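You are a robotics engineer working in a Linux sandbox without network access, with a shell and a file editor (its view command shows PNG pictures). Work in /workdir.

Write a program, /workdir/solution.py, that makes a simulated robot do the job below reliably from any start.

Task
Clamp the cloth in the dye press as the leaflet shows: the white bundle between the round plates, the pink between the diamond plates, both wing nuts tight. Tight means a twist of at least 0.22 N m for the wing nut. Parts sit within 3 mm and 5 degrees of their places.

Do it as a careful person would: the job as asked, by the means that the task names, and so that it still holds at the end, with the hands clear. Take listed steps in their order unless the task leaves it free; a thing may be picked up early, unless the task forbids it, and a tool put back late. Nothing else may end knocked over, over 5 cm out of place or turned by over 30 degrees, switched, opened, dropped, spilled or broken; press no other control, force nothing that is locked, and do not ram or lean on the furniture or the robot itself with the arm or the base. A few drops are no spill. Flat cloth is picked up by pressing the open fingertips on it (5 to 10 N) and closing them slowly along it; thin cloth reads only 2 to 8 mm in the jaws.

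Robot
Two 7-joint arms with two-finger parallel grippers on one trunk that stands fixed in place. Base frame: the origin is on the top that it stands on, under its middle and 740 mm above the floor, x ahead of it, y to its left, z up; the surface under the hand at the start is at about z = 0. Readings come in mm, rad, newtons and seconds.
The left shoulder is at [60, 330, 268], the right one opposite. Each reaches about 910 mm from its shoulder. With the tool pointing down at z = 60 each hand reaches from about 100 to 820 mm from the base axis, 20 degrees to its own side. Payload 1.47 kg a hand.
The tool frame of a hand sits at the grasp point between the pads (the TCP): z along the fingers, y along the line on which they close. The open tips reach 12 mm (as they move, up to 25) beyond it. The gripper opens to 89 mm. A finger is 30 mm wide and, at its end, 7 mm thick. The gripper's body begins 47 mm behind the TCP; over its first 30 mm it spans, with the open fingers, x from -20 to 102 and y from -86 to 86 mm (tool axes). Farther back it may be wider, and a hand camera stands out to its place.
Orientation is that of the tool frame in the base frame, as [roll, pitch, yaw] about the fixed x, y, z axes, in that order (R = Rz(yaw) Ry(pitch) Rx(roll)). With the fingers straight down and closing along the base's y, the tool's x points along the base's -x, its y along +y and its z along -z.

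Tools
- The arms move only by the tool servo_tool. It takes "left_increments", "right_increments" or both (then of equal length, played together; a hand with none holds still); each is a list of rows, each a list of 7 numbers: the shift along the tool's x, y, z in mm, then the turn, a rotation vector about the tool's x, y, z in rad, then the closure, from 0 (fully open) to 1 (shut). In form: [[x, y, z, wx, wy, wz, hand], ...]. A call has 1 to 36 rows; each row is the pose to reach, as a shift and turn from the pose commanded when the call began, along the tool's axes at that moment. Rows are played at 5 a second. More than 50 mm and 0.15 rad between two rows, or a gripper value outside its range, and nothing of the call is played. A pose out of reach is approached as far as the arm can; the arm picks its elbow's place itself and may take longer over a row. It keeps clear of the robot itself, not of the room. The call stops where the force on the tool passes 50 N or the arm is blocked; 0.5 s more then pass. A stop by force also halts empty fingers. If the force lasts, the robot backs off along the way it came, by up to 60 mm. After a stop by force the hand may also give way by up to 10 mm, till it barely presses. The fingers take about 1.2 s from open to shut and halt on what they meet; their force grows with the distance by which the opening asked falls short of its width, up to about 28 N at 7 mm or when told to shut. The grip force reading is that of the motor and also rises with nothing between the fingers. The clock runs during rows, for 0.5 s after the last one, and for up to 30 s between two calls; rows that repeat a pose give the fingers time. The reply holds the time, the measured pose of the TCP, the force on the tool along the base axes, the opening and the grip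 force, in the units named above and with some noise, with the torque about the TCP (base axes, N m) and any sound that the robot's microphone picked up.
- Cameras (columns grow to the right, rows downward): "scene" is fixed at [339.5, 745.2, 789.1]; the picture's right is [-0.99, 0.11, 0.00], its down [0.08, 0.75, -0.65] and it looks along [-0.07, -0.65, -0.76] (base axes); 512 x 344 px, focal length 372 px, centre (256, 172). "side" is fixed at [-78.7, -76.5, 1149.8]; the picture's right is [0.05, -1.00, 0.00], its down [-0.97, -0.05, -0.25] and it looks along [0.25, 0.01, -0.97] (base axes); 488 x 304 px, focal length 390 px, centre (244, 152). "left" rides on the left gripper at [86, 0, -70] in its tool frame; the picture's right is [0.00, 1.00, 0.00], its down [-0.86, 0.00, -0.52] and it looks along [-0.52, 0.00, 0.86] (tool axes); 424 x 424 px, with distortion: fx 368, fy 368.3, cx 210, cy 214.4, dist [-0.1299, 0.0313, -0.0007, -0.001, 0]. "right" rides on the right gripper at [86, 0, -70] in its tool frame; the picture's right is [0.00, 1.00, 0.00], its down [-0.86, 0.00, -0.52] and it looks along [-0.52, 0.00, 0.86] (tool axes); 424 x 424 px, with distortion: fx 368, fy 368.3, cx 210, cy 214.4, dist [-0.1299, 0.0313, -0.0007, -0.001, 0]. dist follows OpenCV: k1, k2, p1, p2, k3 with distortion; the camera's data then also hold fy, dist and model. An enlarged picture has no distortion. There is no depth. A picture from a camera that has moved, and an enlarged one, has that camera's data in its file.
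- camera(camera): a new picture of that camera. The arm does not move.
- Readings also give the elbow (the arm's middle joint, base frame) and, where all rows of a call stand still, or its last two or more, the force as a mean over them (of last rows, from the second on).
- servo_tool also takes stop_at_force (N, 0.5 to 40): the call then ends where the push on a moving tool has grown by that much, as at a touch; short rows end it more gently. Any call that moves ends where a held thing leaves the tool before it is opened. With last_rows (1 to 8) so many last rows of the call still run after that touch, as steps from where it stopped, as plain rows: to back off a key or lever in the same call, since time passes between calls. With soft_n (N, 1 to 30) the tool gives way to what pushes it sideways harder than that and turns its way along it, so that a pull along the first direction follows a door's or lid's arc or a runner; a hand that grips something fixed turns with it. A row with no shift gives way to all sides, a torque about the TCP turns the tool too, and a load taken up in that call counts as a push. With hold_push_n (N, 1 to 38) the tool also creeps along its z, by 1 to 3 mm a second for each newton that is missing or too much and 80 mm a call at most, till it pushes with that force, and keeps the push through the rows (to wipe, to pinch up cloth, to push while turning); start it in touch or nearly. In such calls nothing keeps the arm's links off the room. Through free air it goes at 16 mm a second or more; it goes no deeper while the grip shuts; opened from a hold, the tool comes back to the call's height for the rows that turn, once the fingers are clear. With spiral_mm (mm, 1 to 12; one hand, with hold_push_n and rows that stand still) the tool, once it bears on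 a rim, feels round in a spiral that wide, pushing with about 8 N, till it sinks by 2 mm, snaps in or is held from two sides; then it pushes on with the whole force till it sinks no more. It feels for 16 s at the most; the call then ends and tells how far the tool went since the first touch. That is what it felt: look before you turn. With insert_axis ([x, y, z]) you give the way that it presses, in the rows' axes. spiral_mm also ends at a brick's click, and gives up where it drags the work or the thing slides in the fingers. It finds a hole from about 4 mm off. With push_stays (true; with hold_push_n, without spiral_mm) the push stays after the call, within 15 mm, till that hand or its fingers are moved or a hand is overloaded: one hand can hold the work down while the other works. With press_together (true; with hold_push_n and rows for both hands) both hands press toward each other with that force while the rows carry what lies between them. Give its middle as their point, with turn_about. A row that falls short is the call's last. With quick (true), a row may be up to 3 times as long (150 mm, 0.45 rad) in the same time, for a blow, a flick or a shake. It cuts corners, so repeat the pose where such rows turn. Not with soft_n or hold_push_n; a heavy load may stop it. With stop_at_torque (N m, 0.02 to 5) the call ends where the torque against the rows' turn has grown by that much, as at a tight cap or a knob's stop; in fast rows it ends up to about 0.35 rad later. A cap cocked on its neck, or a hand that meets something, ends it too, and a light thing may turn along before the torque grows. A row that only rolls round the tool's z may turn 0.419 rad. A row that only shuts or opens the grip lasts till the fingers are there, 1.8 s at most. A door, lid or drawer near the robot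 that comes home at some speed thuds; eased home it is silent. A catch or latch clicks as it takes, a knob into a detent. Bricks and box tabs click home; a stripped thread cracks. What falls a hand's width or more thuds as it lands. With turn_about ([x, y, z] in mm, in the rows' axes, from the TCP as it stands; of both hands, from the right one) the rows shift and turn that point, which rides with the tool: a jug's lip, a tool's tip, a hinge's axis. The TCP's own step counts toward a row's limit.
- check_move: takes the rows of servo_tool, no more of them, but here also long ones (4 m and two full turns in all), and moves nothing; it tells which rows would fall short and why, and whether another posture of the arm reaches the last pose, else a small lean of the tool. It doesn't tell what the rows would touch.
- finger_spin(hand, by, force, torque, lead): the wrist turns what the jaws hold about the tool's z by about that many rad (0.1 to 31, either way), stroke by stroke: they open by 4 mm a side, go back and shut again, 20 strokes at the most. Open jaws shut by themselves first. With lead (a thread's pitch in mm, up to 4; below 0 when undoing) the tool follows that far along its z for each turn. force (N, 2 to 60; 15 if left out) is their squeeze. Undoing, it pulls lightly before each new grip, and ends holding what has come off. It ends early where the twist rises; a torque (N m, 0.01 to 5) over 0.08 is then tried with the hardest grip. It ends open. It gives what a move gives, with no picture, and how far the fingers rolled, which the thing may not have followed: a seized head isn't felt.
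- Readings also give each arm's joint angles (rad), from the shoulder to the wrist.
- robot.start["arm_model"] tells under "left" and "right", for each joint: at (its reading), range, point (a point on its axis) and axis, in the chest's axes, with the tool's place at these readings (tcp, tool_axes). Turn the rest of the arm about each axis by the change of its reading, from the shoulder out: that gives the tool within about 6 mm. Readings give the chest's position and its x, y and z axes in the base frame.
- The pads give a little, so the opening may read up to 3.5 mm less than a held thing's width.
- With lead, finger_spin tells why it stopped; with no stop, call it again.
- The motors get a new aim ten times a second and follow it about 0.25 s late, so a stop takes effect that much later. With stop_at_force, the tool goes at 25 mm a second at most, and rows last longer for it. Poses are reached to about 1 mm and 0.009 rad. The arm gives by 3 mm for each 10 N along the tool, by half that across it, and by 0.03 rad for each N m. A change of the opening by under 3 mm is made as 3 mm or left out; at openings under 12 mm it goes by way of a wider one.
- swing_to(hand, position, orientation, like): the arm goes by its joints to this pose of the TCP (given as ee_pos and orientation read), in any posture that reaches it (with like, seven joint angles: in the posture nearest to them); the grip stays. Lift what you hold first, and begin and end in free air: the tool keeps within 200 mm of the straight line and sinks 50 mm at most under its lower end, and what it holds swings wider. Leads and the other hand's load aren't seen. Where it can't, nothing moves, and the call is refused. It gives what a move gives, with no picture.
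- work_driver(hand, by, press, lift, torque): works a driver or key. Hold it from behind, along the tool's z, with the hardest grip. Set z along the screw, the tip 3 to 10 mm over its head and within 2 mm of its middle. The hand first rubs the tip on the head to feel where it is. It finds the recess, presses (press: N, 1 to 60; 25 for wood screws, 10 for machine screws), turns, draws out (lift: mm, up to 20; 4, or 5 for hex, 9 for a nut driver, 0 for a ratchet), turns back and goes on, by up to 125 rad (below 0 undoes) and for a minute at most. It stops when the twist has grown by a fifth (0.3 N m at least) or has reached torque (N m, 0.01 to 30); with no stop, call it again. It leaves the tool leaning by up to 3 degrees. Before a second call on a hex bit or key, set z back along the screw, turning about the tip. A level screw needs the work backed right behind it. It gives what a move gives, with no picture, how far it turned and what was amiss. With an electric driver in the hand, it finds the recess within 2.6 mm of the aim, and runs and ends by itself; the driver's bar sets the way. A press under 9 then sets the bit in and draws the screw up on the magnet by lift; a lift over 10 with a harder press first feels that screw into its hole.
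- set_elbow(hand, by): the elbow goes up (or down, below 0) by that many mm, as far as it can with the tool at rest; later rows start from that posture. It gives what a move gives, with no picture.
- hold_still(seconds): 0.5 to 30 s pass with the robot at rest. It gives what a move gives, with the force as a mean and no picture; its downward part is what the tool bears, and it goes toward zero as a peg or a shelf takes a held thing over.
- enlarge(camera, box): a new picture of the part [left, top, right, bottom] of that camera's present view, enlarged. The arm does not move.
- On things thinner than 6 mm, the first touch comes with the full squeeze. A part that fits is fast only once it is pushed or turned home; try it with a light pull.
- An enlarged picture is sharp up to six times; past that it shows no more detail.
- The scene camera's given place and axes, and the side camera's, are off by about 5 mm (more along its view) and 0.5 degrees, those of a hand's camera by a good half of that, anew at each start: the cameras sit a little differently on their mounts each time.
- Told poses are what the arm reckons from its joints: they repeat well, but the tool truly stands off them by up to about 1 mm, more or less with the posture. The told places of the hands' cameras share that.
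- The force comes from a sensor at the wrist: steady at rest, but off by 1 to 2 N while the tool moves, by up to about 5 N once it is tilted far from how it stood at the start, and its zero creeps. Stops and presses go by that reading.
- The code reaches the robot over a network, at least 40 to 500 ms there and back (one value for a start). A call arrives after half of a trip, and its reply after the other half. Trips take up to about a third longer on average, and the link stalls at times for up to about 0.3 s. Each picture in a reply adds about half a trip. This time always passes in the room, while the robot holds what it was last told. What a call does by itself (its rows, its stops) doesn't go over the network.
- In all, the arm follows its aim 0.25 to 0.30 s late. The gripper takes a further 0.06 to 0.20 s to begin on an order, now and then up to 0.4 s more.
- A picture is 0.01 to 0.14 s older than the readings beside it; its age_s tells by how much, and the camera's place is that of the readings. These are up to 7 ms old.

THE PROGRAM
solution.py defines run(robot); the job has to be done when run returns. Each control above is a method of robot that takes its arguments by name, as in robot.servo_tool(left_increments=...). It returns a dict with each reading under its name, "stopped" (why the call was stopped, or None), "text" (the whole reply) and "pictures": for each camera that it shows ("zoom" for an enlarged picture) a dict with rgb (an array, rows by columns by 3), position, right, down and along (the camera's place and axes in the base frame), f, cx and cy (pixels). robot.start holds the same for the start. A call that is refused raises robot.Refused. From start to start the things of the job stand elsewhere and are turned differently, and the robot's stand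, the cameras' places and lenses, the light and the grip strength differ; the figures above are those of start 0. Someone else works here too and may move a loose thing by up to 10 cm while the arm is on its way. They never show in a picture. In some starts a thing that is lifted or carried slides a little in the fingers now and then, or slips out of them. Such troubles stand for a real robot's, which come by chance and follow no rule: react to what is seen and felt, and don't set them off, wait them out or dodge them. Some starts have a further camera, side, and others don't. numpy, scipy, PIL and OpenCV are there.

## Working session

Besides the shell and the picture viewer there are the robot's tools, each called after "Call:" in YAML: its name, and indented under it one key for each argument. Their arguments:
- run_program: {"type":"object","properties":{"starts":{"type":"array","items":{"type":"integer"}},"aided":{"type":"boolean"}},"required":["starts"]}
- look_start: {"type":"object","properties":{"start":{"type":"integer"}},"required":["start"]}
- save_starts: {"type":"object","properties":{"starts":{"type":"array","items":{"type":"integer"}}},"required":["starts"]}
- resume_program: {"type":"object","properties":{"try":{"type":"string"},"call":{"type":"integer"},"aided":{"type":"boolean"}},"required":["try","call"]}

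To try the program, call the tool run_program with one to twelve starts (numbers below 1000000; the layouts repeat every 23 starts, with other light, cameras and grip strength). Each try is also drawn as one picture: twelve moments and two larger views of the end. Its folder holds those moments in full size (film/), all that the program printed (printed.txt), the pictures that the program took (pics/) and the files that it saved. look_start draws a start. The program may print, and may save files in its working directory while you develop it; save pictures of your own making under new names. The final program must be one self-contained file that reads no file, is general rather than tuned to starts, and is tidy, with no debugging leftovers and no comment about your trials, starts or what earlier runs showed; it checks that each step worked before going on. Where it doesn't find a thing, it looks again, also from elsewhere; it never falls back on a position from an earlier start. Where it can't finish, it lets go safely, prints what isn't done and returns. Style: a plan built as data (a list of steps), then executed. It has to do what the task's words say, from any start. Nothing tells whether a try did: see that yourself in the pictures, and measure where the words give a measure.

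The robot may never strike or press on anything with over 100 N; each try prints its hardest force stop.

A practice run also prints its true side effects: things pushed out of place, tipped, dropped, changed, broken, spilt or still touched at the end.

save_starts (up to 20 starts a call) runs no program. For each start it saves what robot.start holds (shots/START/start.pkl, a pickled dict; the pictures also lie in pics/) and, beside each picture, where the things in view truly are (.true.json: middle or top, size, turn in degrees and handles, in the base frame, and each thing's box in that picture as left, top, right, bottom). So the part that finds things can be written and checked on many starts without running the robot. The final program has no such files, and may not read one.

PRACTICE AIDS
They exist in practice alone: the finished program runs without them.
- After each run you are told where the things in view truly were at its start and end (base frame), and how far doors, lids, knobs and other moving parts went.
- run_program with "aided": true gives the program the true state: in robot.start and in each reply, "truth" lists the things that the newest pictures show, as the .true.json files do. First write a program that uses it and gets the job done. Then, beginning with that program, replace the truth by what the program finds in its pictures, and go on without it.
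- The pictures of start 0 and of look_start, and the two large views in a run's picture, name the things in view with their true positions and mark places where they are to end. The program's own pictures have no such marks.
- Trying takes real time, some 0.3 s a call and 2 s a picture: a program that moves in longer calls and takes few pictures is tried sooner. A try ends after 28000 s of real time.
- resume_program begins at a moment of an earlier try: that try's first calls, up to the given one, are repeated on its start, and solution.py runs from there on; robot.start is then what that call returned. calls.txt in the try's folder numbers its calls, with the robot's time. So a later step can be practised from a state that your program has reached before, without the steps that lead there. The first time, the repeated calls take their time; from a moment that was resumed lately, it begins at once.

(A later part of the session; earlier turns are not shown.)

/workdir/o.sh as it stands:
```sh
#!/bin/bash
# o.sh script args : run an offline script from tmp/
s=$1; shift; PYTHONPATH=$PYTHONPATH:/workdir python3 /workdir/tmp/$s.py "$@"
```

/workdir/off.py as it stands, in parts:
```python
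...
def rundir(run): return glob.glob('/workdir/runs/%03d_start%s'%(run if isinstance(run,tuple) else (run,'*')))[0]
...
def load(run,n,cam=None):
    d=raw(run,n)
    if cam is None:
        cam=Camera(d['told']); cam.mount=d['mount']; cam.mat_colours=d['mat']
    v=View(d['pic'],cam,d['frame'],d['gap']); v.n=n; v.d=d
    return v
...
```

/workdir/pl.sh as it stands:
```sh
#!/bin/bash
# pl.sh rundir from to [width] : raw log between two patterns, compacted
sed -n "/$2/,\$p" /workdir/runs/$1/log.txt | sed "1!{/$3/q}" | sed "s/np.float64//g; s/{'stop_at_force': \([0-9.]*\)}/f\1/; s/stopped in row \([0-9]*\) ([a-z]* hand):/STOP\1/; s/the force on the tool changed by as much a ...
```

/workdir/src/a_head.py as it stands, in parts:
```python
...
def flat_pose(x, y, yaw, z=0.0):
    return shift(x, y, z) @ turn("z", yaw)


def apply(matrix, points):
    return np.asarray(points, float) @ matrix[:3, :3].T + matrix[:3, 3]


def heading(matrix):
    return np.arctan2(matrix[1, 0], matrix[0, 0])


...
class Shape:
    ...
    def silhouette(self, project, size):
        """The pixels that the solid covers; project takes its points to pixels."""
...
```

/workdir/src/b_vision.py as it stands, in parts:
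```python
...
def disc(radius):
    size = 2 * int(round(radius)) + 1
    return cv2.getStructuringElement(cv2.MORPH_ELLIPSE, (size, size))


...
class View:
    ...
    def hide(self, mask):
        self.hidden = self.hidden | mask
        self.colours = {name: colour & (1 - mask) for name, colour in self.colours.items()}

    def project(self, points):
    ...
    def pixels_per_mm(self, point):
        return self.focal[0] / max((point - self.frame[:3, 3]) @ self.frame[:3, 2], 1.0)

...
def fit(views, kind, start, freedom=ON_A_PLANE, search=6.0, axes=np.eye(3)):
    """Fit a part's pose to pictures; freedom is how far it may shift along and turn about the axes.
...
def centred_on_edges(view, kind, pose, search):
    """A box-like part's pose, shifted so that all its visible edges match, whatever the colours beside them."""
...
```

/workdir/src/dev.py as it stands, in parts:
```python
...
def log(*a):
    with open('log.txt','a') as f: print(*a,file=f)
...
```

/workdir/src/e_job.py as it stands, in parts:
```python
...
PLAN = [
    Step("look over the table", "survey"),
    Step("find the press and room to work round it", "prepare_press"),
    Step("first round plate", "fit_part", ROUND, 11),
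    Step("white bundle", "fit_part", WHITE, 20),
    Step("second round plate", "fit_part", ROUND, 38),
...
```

```bash
cd /workdir; ./o.sh m2 b.png 4 21,19,39 21,19,43 21,19,44 21,19,45 21,19,46 21,19,48 21,19,50 21,19,51; ./pl.sh 021_start19 "VIEW 42 " "VIEW 45 " 150 | grep -v "^seen\|^check\|^calib" | sed 's/M \[[^]]*\]//' | tail -24
```

```text
NOT IN -34.85
 play l 442.3 8 [ 233.2 -196.4 168. 1.61 0.01] err [-0.2 -0.6 -1.3] F [ 0.4 -0.7 -0.7]  gap 54.0 q7 -0.239 
 play l 445.1 9 [ 223.05 -181.95 240. 2.4 0. ] err [-0.7 -0.3 -0.6] F [ 0.7 -0.9 -0.9]  gap 54.0 q7 0.545 
VIEW 43 left 446.2
stud [-0.95 0.35 0. ] 0.84
stud [-1.45 0.45 0. ] 0.8
PRESS left 232.84 -191.7 92.06 136.12
 play l 449.2 9 [ 268.4 -193.85 168. 1.61 0.01] err [-0.4 -0.6 -0.4] F [ 0.3 -0.6 -0.8]  gap 54.0 q7 -0.283 
VIEW 44 left 450.3
INHAND diamond plate [-4.03 -0.51 23.06] change [-0.08 0.02 -0.04] [ 0. -0.01 -0. ] 0.86 [0.91 0.56]
stud [ 0.89 -0.29 0. ] 0.74
 play l 451.8 3 [ 233.33 -195.54 168. 1.61 0.02] err [-0.5 0. -0.5] F [ 0.4 -0.6 -0.4]  gap 54.0 q7 -0.222 
 play l 453.1 3 [ 233.33 -195.54 145.14 1.61 0.02] err [-0.4 -0.4 -0.6] F [ 0.4 -0.9 -0.6]  gap 54.0 q7 -0.216 
 play l 455.0 1 [ 233.68 -195.25 145.14 1.61 0.02] err [ 0.4 -0.7 -0.9] F [ 0.4 -1. -0.8]  gap 54.0 q7 -0.227 
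 play l 457.0 1 [ 233.14 -194.88 145.14 1.61 0.02] err [-0.3 0.1 -0.2] F [ 0.5 -1. -0.7]  gap 54.0 q7 -0.225 
 play l 459.0 1 [ 233.49 -195.47 145.14 1.61 0.02] err [-0.9 -0.4 -0.6] F [ 0.5 -0.8 -0.7]  gap 54.0 q7 -0.215 
 play l 461.4 9 [ 233.49 -195.47 135.14 1.61 0.02] err [ 0.2 -0.2 -0.5] F [ 0.5 -1. -0.7]  gap 54.0 q7 -0.229 f4.0 
 play l 463.5 7 [ 233.49 -195.47 101.14 1.61 0.02] err [-0.2 -0.2 -1.2] F [ 0.6 -0.8 -0.6]  gap 54.0 q7 -0.218 f4.0 
 play l 465.4 8 [ 233.49 -195.47 92.14 1.61 0.02] err [-0.1 -0.5 5.3] F [ 0.8 -0.8 0.2]  gap 54.0 q7 -0.218 f4.0 STOP6 ; the c 
LOWER second diamond plate left 0.26 entry -43.74
 play l 466.8 1 [ 233.4 -196. 97.4 1.62 0.02] err [ 0. 0. -0.1] F [ 0.7 -1. -0.2]  gap 65.5 q7 -0.218 
 play l 468.4 4 [ 233.32 -194.38 168. 1.62 0.02] err [-0.2 0.8 -0.5] F [ 0.6 -0.7 -0.4]  gap 65.5 q7 -0.23 
 play l 469.9 2 [ 234.21 -201.98 240. 1.62 0. ] err [ 0.2 0.6 -0.2] F [ 0.6 -0.8 0. ]  gap 65.5 q7 -0.23 
VIEW 45 left 471.0
```

View /workdir/my/b.png

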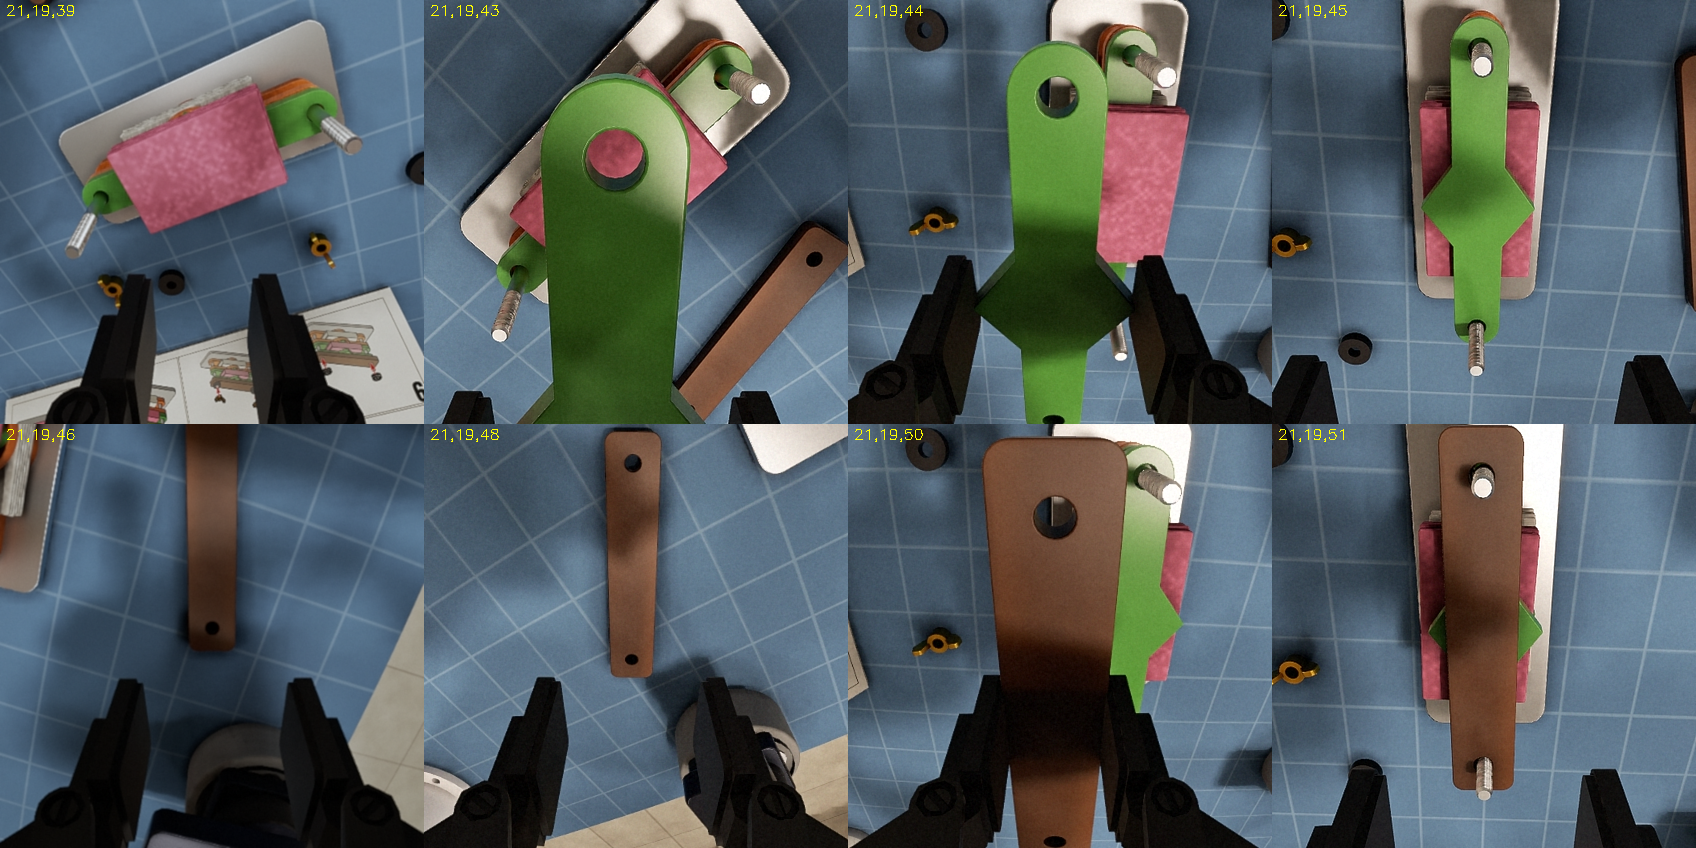

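```bash
cd /workdir; cat > tmp/b6.py <<'E'
from off import *
P=flat_pose(233.7,-191.9,np.radians(92.03))
ims=[]
for n in (44,45,50,51):
    v=load((21,19),n); k=3
    im=cv2.resize(v.d['pic']['rgb'][...,::-1],None,fx=k,fy=k,interpolation=cv2.INTER_CUBIC)
    for o,c in ((flat_pose(-1,0,0,56),(255,255,0)),(flat_pose(-1.4,-3.9,np.radians(-2.5),56),(0,255,255))):
        q=v.project(apply(P@o,[(-43.2,-26.7,18),(43.2,-26.7,18),(43.2,26.7,18),(-43.2,26.7,18)]))
        cv2.polylines(im,[np.round((q+.5)*k).astype(np.int32)],True,c,1)
    c=((q.mean(0))*k).astype(int); ims.append(im[c[1]-330:c[1]+330,c[0]-200:c[0]+200])
cv2.imwrite('/workdir/my/b.png',np.hstack(ims))
E
./o.sh b6; grep -h "LOWER clamp bar" runs/021*/log.txt | tr '\n' ';' | sed 's/LOWER clamp bar//g'; ./pl.sh 021_start19 "VIEW 42 " "NOT IN" 190 | tail -9
```

```text
 left -0.18 entry -35.18; left -0.69 entry -35.69; left -0.85 entry -35.85; left -1.14 entry -36.14; left -0.83 entry -35.83; left -0.39 entry -35.39; left -0.82 entry -35.82; left -0.79 entry -35.79; left -1.11 entry -36.11; play l 429.5 1 [ 233.31 -196.84 145.15 1.61 0.01] err [ 0.6 1. -0.4] F [ 0.4 -0.7 -0.8] M [ 0.1 0.05 -0.01] gap 54.0 q7 -0.229 
 play l 431.5 1 [ 233.09 -197. 145.15 1.61 0.01] err [ 0.8 1.4 -0.5] F [ 0.3 -0.7 -0.8] M [ 0.11 0.04 -0.01] gap 54.0 q7 -0.229 
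 play l 433.4 1 [ 232.86 -197.17 145.15 1.61 0.01] err [ 1. 1.6 -0.5] F [ 0.3 -0.8 -0.7] M [ 0.13 0.05 -0.02] gap 54.0 q7 -0.229 
 play l 435.9 9 [ 232.86 -197.17 135.15 1.61 0.01] err [ 0.4 1.5 -0.5] F [ 0.5 -0.9 -0.6] M [ 0.14 0.09 -0.01] gap 54.0 q7 -0.241 f4.0 
 play l 438.1 7 [ 232.86 -197.17 101.15 1.61 0.01] err [0.2 0.9 5.2] F [ 0.5 -0.3 0.4] M [ 0.12 0.1 -0.02] gap 54.0 q7 -0.234 f4.0 STOP7 ; the c 
LOWER second diamond plate left 9.15 entry -34.85
 play l 439.3 2 [ 232.86 -197.17 101.15 1.61 0.01] err [0.3 0.8 5.2] F [ 0.5 -0.3 0. ] M [0.1 0.1 0. ] gap 54.0 q7 -0.232 f4.0 STOP2 ; the c 
LOWER second diamond plate left 9.15 entry -34.85
NOT IN -34.85
```

View /workdir/my/b.png

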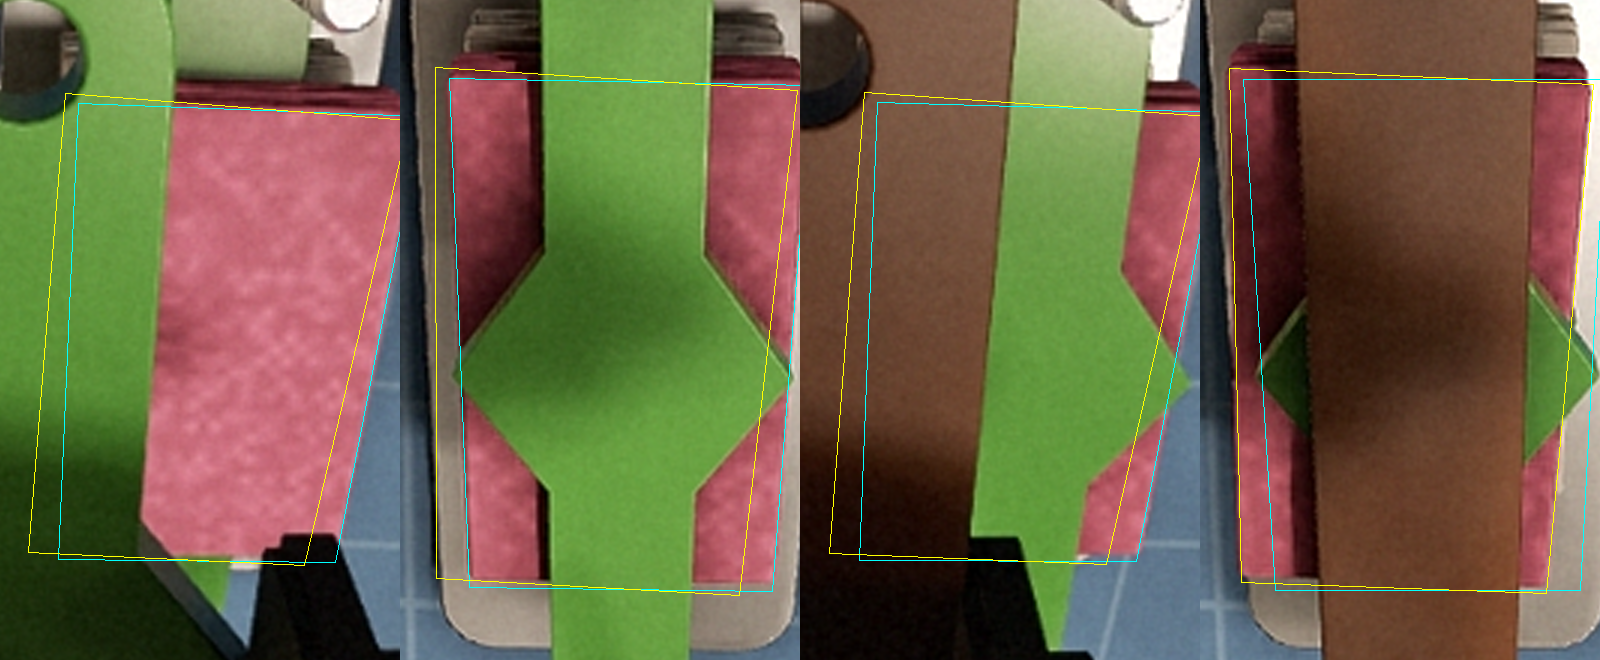

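```bash
cd /workdir; sed -n '/^def match_curves/,/^def find_leaflet/p' src/b_vision.py; sed -n '/def hide/,/^$/p' src/b_vision.py; ls runs/021_start19 | grep -v "^v0\|^d0\|^state\|^hunt"
```

```text
def match_curves(view, curves, search):
    """The level shift, up to search, that lays curves best on the picture's edges, and how well (up to 1)."""
    points = np.vstack([(curve[1:] + curve[:-1]) / 2 for curve in curves])
    along = np.vstack([np.diff(view.project(curve), axis=0) for curve in curves])
    normals = along[:, ::-1] * [1, -1] / np.linalg.norm(along, axis=1, keepdims=True)
    scale = view.pixels_per_mm(points[0])
    offset = np.zeros(3)
    for radius, step, blur in ((search, 0.3, max(0.2 * scale, 0.5)), (0.5, 0.05, 0.4)):
        image = cv2.GaussianBlur(view.rgb, (0, 0), blur)
        offsets = offset + box_points((-radius, radius), (-radius, radius), (0, 0), step)
        pixels = view.project(points + offsets[:, None])
        gx, gy = (sample(cv2.Sobel(image, -1, *order, scale=1 / 8), pixels) for order in ((1, 0), (0, 1)))
        across = np.linalg.norm(gx * normals[:, :1] + gy * normals[:, 1:], axis=2)
        total = np.sqrt((gx ** 2 + gy ** 2).sum(2))
        scores = ((across / (total + 1e-3)) ** 4 * total / (total + 5)).mean(1)
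        offset = offsets[np.argmax(scores)]
    log('stud', np.round(offset, 2), round(scores.max(), 2)); draw(view, 'stud', points + offset)  #D
    return offset, scores.max() * (view.shows(points + offset).mean() > 0.9)


def ring(pose, radius, z, start=0.0, end=360.0):
    return apply(pose, np.insert(arc(radius, start, end), 2, z, axis=1))


def find_stud(view, expected, search):
    """The place of a stud's tip near the expected one, by the edges of its end and sides, or None."""
    toward = view.frame[:2, 3] - expected[:2]
    facing = flat_pose(expected[0], expected[1], np.arctan2(toward[1], toward[0]), STUD_TOP)
    curves = [ring(facing, 3.0, 0.0), ring(facing, 4.0, -1.0, 90, 270)]
    curves += [apply(facing, np.linspace((0, side, -1), (0, side, -14), 14)) for side in (-4, 4)]
    offset, score = match_curves(view, curves, search)
    return facing[:3, 3] + offset if score > 0.36 else None


def washer_shows(view, seat):
    """Whether a washer lies at this pose on the bar: its rim is an edge, and its top is less brown than the bar."""
    _, edge = match_curves(view, [ring(seat, WASHER.width / 2, WASHER.height)], 1.0)
    top = np.vstack([ring(seat, radius, WASHER.height) for radius in (7, 9, 10.5)])
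    bar = apply(seat, box_points((-30, -22), (-10, 10), (0, 0), 3))
    top, bar = (np.median(sample(view.warmth, view.project(points)[None])) for points in (top, bar))
    log('WASHER', round(edge, 2), round(top, 2), round(bar, 2))  #D
    return edge + 0.05 > np.clip(top / max(bar, 0.1), 0.35, 0.8)


def centred_on_edges(view, kind, pose, search):
    """A box-like part's pose, shifted so that all its visible edges match, whatever the colours beside them."""
    points = apply(pose, kind.shape.points)
    along = kind.shape.tangents @ pose[:3, :3].T
    facing = (np.cross(along, pose[:3, 2]) * (view.frame[:3, 3] - points)).sum(1) > 25
    visible = (facing | (kind.shape.points[:, 2] > kind.height / 2)) & view.shows(points)
    offset, _ = match_curves(view, np.stack([points - along, points + along], 1)[visible], search)
    return shift(*offset) @ pose


def find_leaflet(chart, bare):
    def hide(self, mask):
        self.hidden = self.hidden | mask
        self.colours = {name: colour & (1 - mask) for name, colour in self.colours.items()}

calls.txt
film
film.png
log.txt
pics
printed.txt
relief.png
solution.py
table.pkl
```

```bash
cd /workdir; cat > tmp/b7.py <<'E'
from off import *
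import re,sys
S.log=lambda *a:None; S.draw=lambda *a:None
num=lambda s:[float(x) for x in re.findall(r'-?\d+\.?\d*',s)]
steps=[s for s in PLAN if s.action=='fit_part'][:7]
for st in (1,2,3,9,11,18,19,21,23,30):
  r=(21,st); out={}
  for l in open(rundir(r)+'/log.txt'):
    if l.startswith('VIEW'): n=int(l.split()[1])
    if l.startswith('PRESS'): x,y,a=num(l)[:3]; P=flat_pose(x,y,np.radians(a))
    if l.startswith('INPLACE'):
        i=[i for i,s in enumerate(steps) if l[8:].startswith(s.title)]
        if not i or i[0]==0: continue
        i=i[0]; b=1 if i<4 else 4; v=load(r,n); k=steps[b].kind
        for s in steps[b+1:i+1]: v.hide(cv2.dilate(v.silhouette(s.kind.shape,P@s.seat),disc(2*v.pixels_per_mm(P[:3,3]))))
        p,s=fit([v],k,P@steps[b].seat,search=6); o=np.linalg.inv(P)@p
        o2=np.linalg.inv(P)@centred_on_edges(v,k,p,5.0)
        out.setdefault(b,[]).append('%d:[%4.1f %4.1f|%4.1f %4.1f] %4.1f %.2f'%(i-b,*o[:2,3],*o2[:2,3],np.degrees(heading(o)),s))
  for b in out: print('%2d'%st,'WP'[b>1],'  '.join(out[b]))
E
./o.sh b7
```

```text
 1 W 0:[ 0.4 -0.4| 0.6 -0.2]  0.8 0.96  1:[ 0.7 -0.1| 0.2 -0.3]  0.1 0.81  2:[ 0.1 -0.1|-0.0 -0.3]  0.5 0.92  2:[ 0.4 -0.4| 0.3 -0.5]  1.5 0.84
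 1 P 0:[ 0.0  0.3|-0.2  0.2]  0.2 0.99  1:[ 0.2  0.3|-0.4  0.2]  0.1 0.98  2:[ 0.3  0.1|-0.1 -0.0] -0.1 0.99
 2 W 0:[ 1.8 -0.1| 1.7 -0.0]  0.1 0.94  1:[ 1.5 -0.1| 1.5 -0.1]  0.2 0.90  2:[ 1.0 -0.2| 1.4 -0.2]  0.3 0.72
 2 P 0:[ 0.7 -0.4| 0.3 -0.3]  0.0 0.99  1:[-0.7 -0.8| 0.5 -1.0] -0.1 0.93  2:[-0.7 -0.7| 0.3 -0.9] -0.1 0.98
 3 W 0:[-0.2 -0.6|-0.0 -0.4]  0.1 0.96  1:[-1.3 -0.7| 1.0 -0.7] -0.2 0.85  2:[-0.5 -0.6|-0.7 -0.6] -0.3 0.93
 3 P 0:[-0.5 -0.2|-0.8 -0.1]  0.3 0.99  1:[-0.1 -0.4|-0.4 -0.4]  0.6 0.99  2:[-0.1 -0.5|-0.4 -0.6]  0.6 1.00
 9 W 0:[-0.0 -0.1| 0.3 -0.2] -0.0 0.99  1:[-0.1 -0.2|-0.5 -0.3]  0.0 0.88  2:[-0.6 -0.6|-0.5 -0.7] -0.1 0.85
 9 P 0:[-0.6  0.0|-0.5  0.1] -0.2 0.92  1:[-0.6 -0.1|-2.1 -0.2]  0.2 0.95  2:[-0.3  0.1|-0.0  0.1]  0.1 1.00
11 W 0:[-0.4  0.1|-0.4  0.1] -0.4 0.92  1:[-3.9  0.0|-0.6  0.1] -0.3 0.82  2:[-4.2  0.0|-0.6  0.0] -0.3 0.82
11 P 0:[ 0.5 -0.5| 0.5 -0.6] -0.3 1.00  1:[ 0.7 -0.5| 0.5 -0.6] -0.3 0.97  2:[ 0.6 -0.5| 0.2 -0.5] -0.3 0.98
18 W 0:[-2.4 -1.2|-2.7 -1.1]  0.5 0.94  0:[-1.9 -1.0|-2.1 -1.1]  0.3 0.92  0:[ 0.1  0.1| 0.5  0.3] -0.0 0.96  1:[-0.2  0.0| 0.1  0.0]  0.0 0.91  2:[-0.3 -0.0| 0.8 -0.2] -0.4 0.85
18 P 0:[ 0.0 -0.3|-1.6 -0.3] -0.1 0.96  1:[ 0.1 -0.3|-1.0 -0.4] -0.4 0.97  2:[ 0.4 -0.1|-0.8 -0.1] -0.1 1.00
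19 W 0:[-0.1 -0.4|-0.2 -0.2]  0.4 0.95  1:[-0.5 -0.4| 0.1 -0.3]  0.6 0.88  2:[-0.0 -0.6|-0.1 -0.6]  0.4 0.91
19 P 0:[-0.1  0.2|-0.2  0.2]  0.4 0.84  1:[-0.5 -0.0|-0.7  0.2]  0.5 0.96  0:[-1.1 -0.3|-1.2 -0.2]  0.5 0.97  1:[-1.8  0.0|-1.6 -0.2]  0.2 0.98  2:[-1.4 -3.9|-1.2 -4.0] -2.5 0.99
21 W 0:[-3.1 -0.7|-3.2 -0.7]  0.7 0.98  0:[-3.2 -0.7|-3.4 -0.7]  0.7 0.98  0:[-2.9 -0.7|-3.2 -0.7]  0.4 0.97  0:[-1.9  0.2|-2.1  0.3]  0.4 0.98  0:[-2.1  0.3|-2.3  0.2]  0.5 0.98  0:[-2.5 -0.8|-2.8 -0.8]  0.2 0.97
23 W 0:[ 0.6  0.3| 0.5  0.3] -0.1 0.92  1:[ 0.3  0.2| 0.3  0.2]  0.3 0.73  2:[-0.2  0.2| 0.1  0.2] -0.0 0.81
23 P 0:[-0.6 -0.3|-0.8 -0.4]  0.1 1.00  1:[-0.4 -0.3|-0.6 -0.3]  0.1 1.00  2:[-0.5 -0.2|-1.0 -0.2]  0.0 0.98
30 W 0:[ 0.7 -0.7| 0.8 -0.6] -0.5 0.96  1:[ 0.9 -0.7| 1.0 -0.9] -0.2 0.89  2:[ 1.0 -0.8| 0.7 -1.0] -0.2 0.89
30 P 0:[-0.0 -0.7| 0.1 -0.5] -0.5 1.00  1:[-0.3 -1.1|-0.2 -1.3] -0.7 1.00  2:[-0.3 -1.2|-0.3 -1.3] -0.6 1.00
```

```bash
cd /workdir; grep -n " 986.5\| 985\.\| 990.6" runs/021_start3/calls.txt | head; cat > solution.py <<'E'
import numpy as np
def run(robot):
    r = robot.start
    def show(r):
        print(r['clock'], r['left_ee_pos'], r['left_orientation'], r['left_joint angles'], r['left_elbow'], r['stopped'])
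    show(r)
    r = robot.servo_tool(left_increments=[[0,0,-40*k,0,0,0,0.5] for k in range(1,5)]); show(r)
    r = robot.servo_tool(left_increments=[[0,0,0,0,0.105*k,0,0.5] for k in range(1,5)]); show(r)
    q = list(r['left_joint angles'])
    like = [q[0], q[1], 0, q[3], 0, 1.2, 0]
    try:
        r = robot.swing_to(hand='left', position=r['left_ee_pos'], orientation=r['left_orientation'], like=like); show(r); print(r['text'][:400])
    except robot.Refused as e:
        print('refused', e)
E
python3 - <<'E'
import pickle
s=pickle.load(open('/workdir/shots/3/start.pkl','rb'))
for side in ('left','right'):
    m=s['arm_model'][side]
    print(side,[ (j['at'],j['range']) for j in (m['joints'] if 'joints' in m else [])] or m)
E
```

```text
768:768 986.5 s servo_tool
772:772 990.6 s servo_tool
left {'at': [1.06779, -0.50859, -0.40596, 2.10522, -0.19356, 1.51128, -2.42252], 'range': [[-3.05433, 3.05433], [-2.02458, 2.05949], [-3.05433, 3.05433], [-0.05236, 3.15905], [-3.05433, 3.05433], [-1.65806, 3.10669], [-3.05433, 3.05433]], 'point': [[60.0, 330.0, 0.0], [60.0, 330.0, 0.0], [-8.8, 455.0, 256.0], [29.7, 428.1, 279.4], [299.9, 210.7, 334.8], [299.9, 210.7, 334.8], [357.0, 160.6, 237.8]], 'axis': [[0.0, 0.0, -1.0], [0.8761, 0.482, 0.0], [0.2347, -0.4266, -0.8735], [0.6386, 0.7451, -0.1923], [-0.7502, 0.6585, 0.06], [0.6597, 0.7516, -0.0003], [0.0005, -0.0001, 1.0]], 'slides': [False, False, False, False, False, False, False], 'tcp': [356.9, 160.6, 88.0], 'tool_axes': [[-1.0, 0.0012, 0.0005], [0.0012, 1.0, 0.0001], [-0.0005, 0.0001, -1.0]]}
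right {'at': [0.97564, -0.35832, -0.30753, 1.92876, -0.10629, 1.55544, -2.45323], 'range': [[-3.05433, 3.05433], [-2.02458, 2.05949], [-3.05433, 3.05433], [-0.05236, 3.15905], [-3.05433, 3.05433], [-1.65806, 3.10669], [-3.05433, 3.05433]], 'point': [[60.0, -330.0, 0.0], [60.0, -330.0, 0.0], [2.4, -415.1, 274.4], [41.8, -385.2, 292.0], [312.5, -173.3, 363.9], [312.5, -173.3, 363.9], [371.2, -125.0, 266.9]], 'axis': [[0.0, 0.0, 1.0], [-0.8281, 0.5606, 0.0], [-0.1966, -0.2904, 0.9365], [-0.6303, 0.769, 0.1061], [0.7723, 0.6351, -0.015], [-0.6352, 0.7724, 0.0001], [0.0002, 0.0003, -1.0]], 'slides': [False, False, False, False, False, False, False], 'tcp': [371.2, -124.9, 117.1], 'tool_axes': [[-1.0, 0.0001, -0.0002], [0.0001, 1.0, 0.0003], [0.0002, 0.0003, -1.0]]}
```

Call:
resume_program:
  try: "021_start3"
  call: 768

```text
start 3: the program ran to its end; ended at 994 s after 3 calls; force stops 0; side effects: none; picture: runs/022_start3/film.png
truly, at the start (base frame, mm): dye press base middle [216.0, 1.0, 59.0], turned -98.0 degrees; round plate middle [222.0, 221.0, 5.0], turned -89.0 degrees; white cloth bundle middle [380.0, 350.0, 9.0], turned 179.0 degrees; round plate middle [295.0, 215.0, 5.0], turned -90.0 degrees; diamond plate middle [164.0, -208.0, 5.0], turned -100.0 degrees; pink cloth bundle middle [386.0, -432.0, 9.0], turned 90.0 degrees; diamond plate middle [393.0, -135.0, 5.0], turned -90.0 degrees; clamp bar middle [419.0, 207.0, 6.0], turned -100.0 degrees; thick washer middle [123.0, 249.0, 4.0], turned 106.0 degrees; thick washer middle [431.0, 88.0, 4.0], turned -28.0 degrees; wing nut middle [347.0, 99.0, 8.0], turned -21.0 degrees; wing nut middle [337.0, -19.0, 10.0], turned 26.0 degrees; leaflet middle [597.0, -5.0,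 133.0], turned -94.0 degrees; sealed dye tub middle [515.0, 380.0, 42.0], turned -101.0 degrees
truly, at the end (base frame, mm): dye press base middle [216.0, 1.0, 59.0], turned -98.0 degrees; round plate middle [216.0, 1.0, 42.0], turned -98.0 degrees; white cloth bundle middle [217.0, 1.0, 29.0], turned 82.0 degrees; round plate middle [217.0, 1.0, 15.0], turned -98.0 degrees; diamond plate middle [216.0, 1.0, 78.0], turned 82.0 degrees; pink cloth bundle middle [216.0, 0.0, 65.0], turned -98.0 degrees; diamond plate middle [216.0, 1.0, 51.0], turned -98.0 degrees; clamp bar middle [216.0, 1.0, 89.0], turned -98.0 degrees; thick washer middle [225.0, 67.0, 99.0], turned -2.0 degrees; thick washer middle [206.0, -67.0, 99.0], turned 6.0 degrees; wing nut middle [325.0, 127.0, 7.0], turned 70.0 degrees; wing nut middle [207.0, -67.0, 120.0], turned -76.0 degrees; leaflet middle [597.0, -5.0, 133.0], turned -94.0 degrees; sealed dye tub middle [355.0, -550.0, 42.0], turned -83.0 degrees; sealed dye tub middle [515.0, 380.0, 42.0], turned -101.0 degrees
986.5 [385.9, 91.9, 167.1] [-3.136, 0.419, -0.522] [1.166, 0.97, -1.073, 1.384, -2.478, -1.658, 2.684] [203.0, 113.2, 413.1] None
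987.8 [400.5, 85.0, 204.6] [-3.136, 0.422, -0.52] [0.792, 0.789, -0.37, 1.159, -2.906, -1.66, 3.061] [243.9, 171.1, 440.0] None
989.4 [399.7, 84.4, 203.9] [3.14, -0.005, -0.522] [1.157, 0.431, -0.73, 1.662, -2.831, -1.162, 2.969] [156.2, 199.0, 518.0] None
993.6 [399.2, 84.0, 203.9] [3.138, -0.007, -0.52] [0.649, -0.145, -0.023, 2.274, -0.002, 1.005, 0.108] [68.1, 324.9, 565.8] None
clock: 993.6
left_ee_pos: [399.2, 84.0, 203.9]
left_orientation: [3.138, -0.007, -0.52]
left_ft_force: [0.2, 0.3, -0.4]
left_moment: [-0.06, 0.01, 0.01]
left_finger_gap: 44.4
left_finger_force: 0.0
left_joint angles: [0.649, -0.145, -0.023, 2.274, -0.002, 1.005, 0.108]
left_elbow: [68.1, 324.9, 565.8]
right_ee_pos: [199.1, -680.0, 330.1]
right_orientation: [3.14, 0.005, -0.004]
right_ft_force: [1.
```

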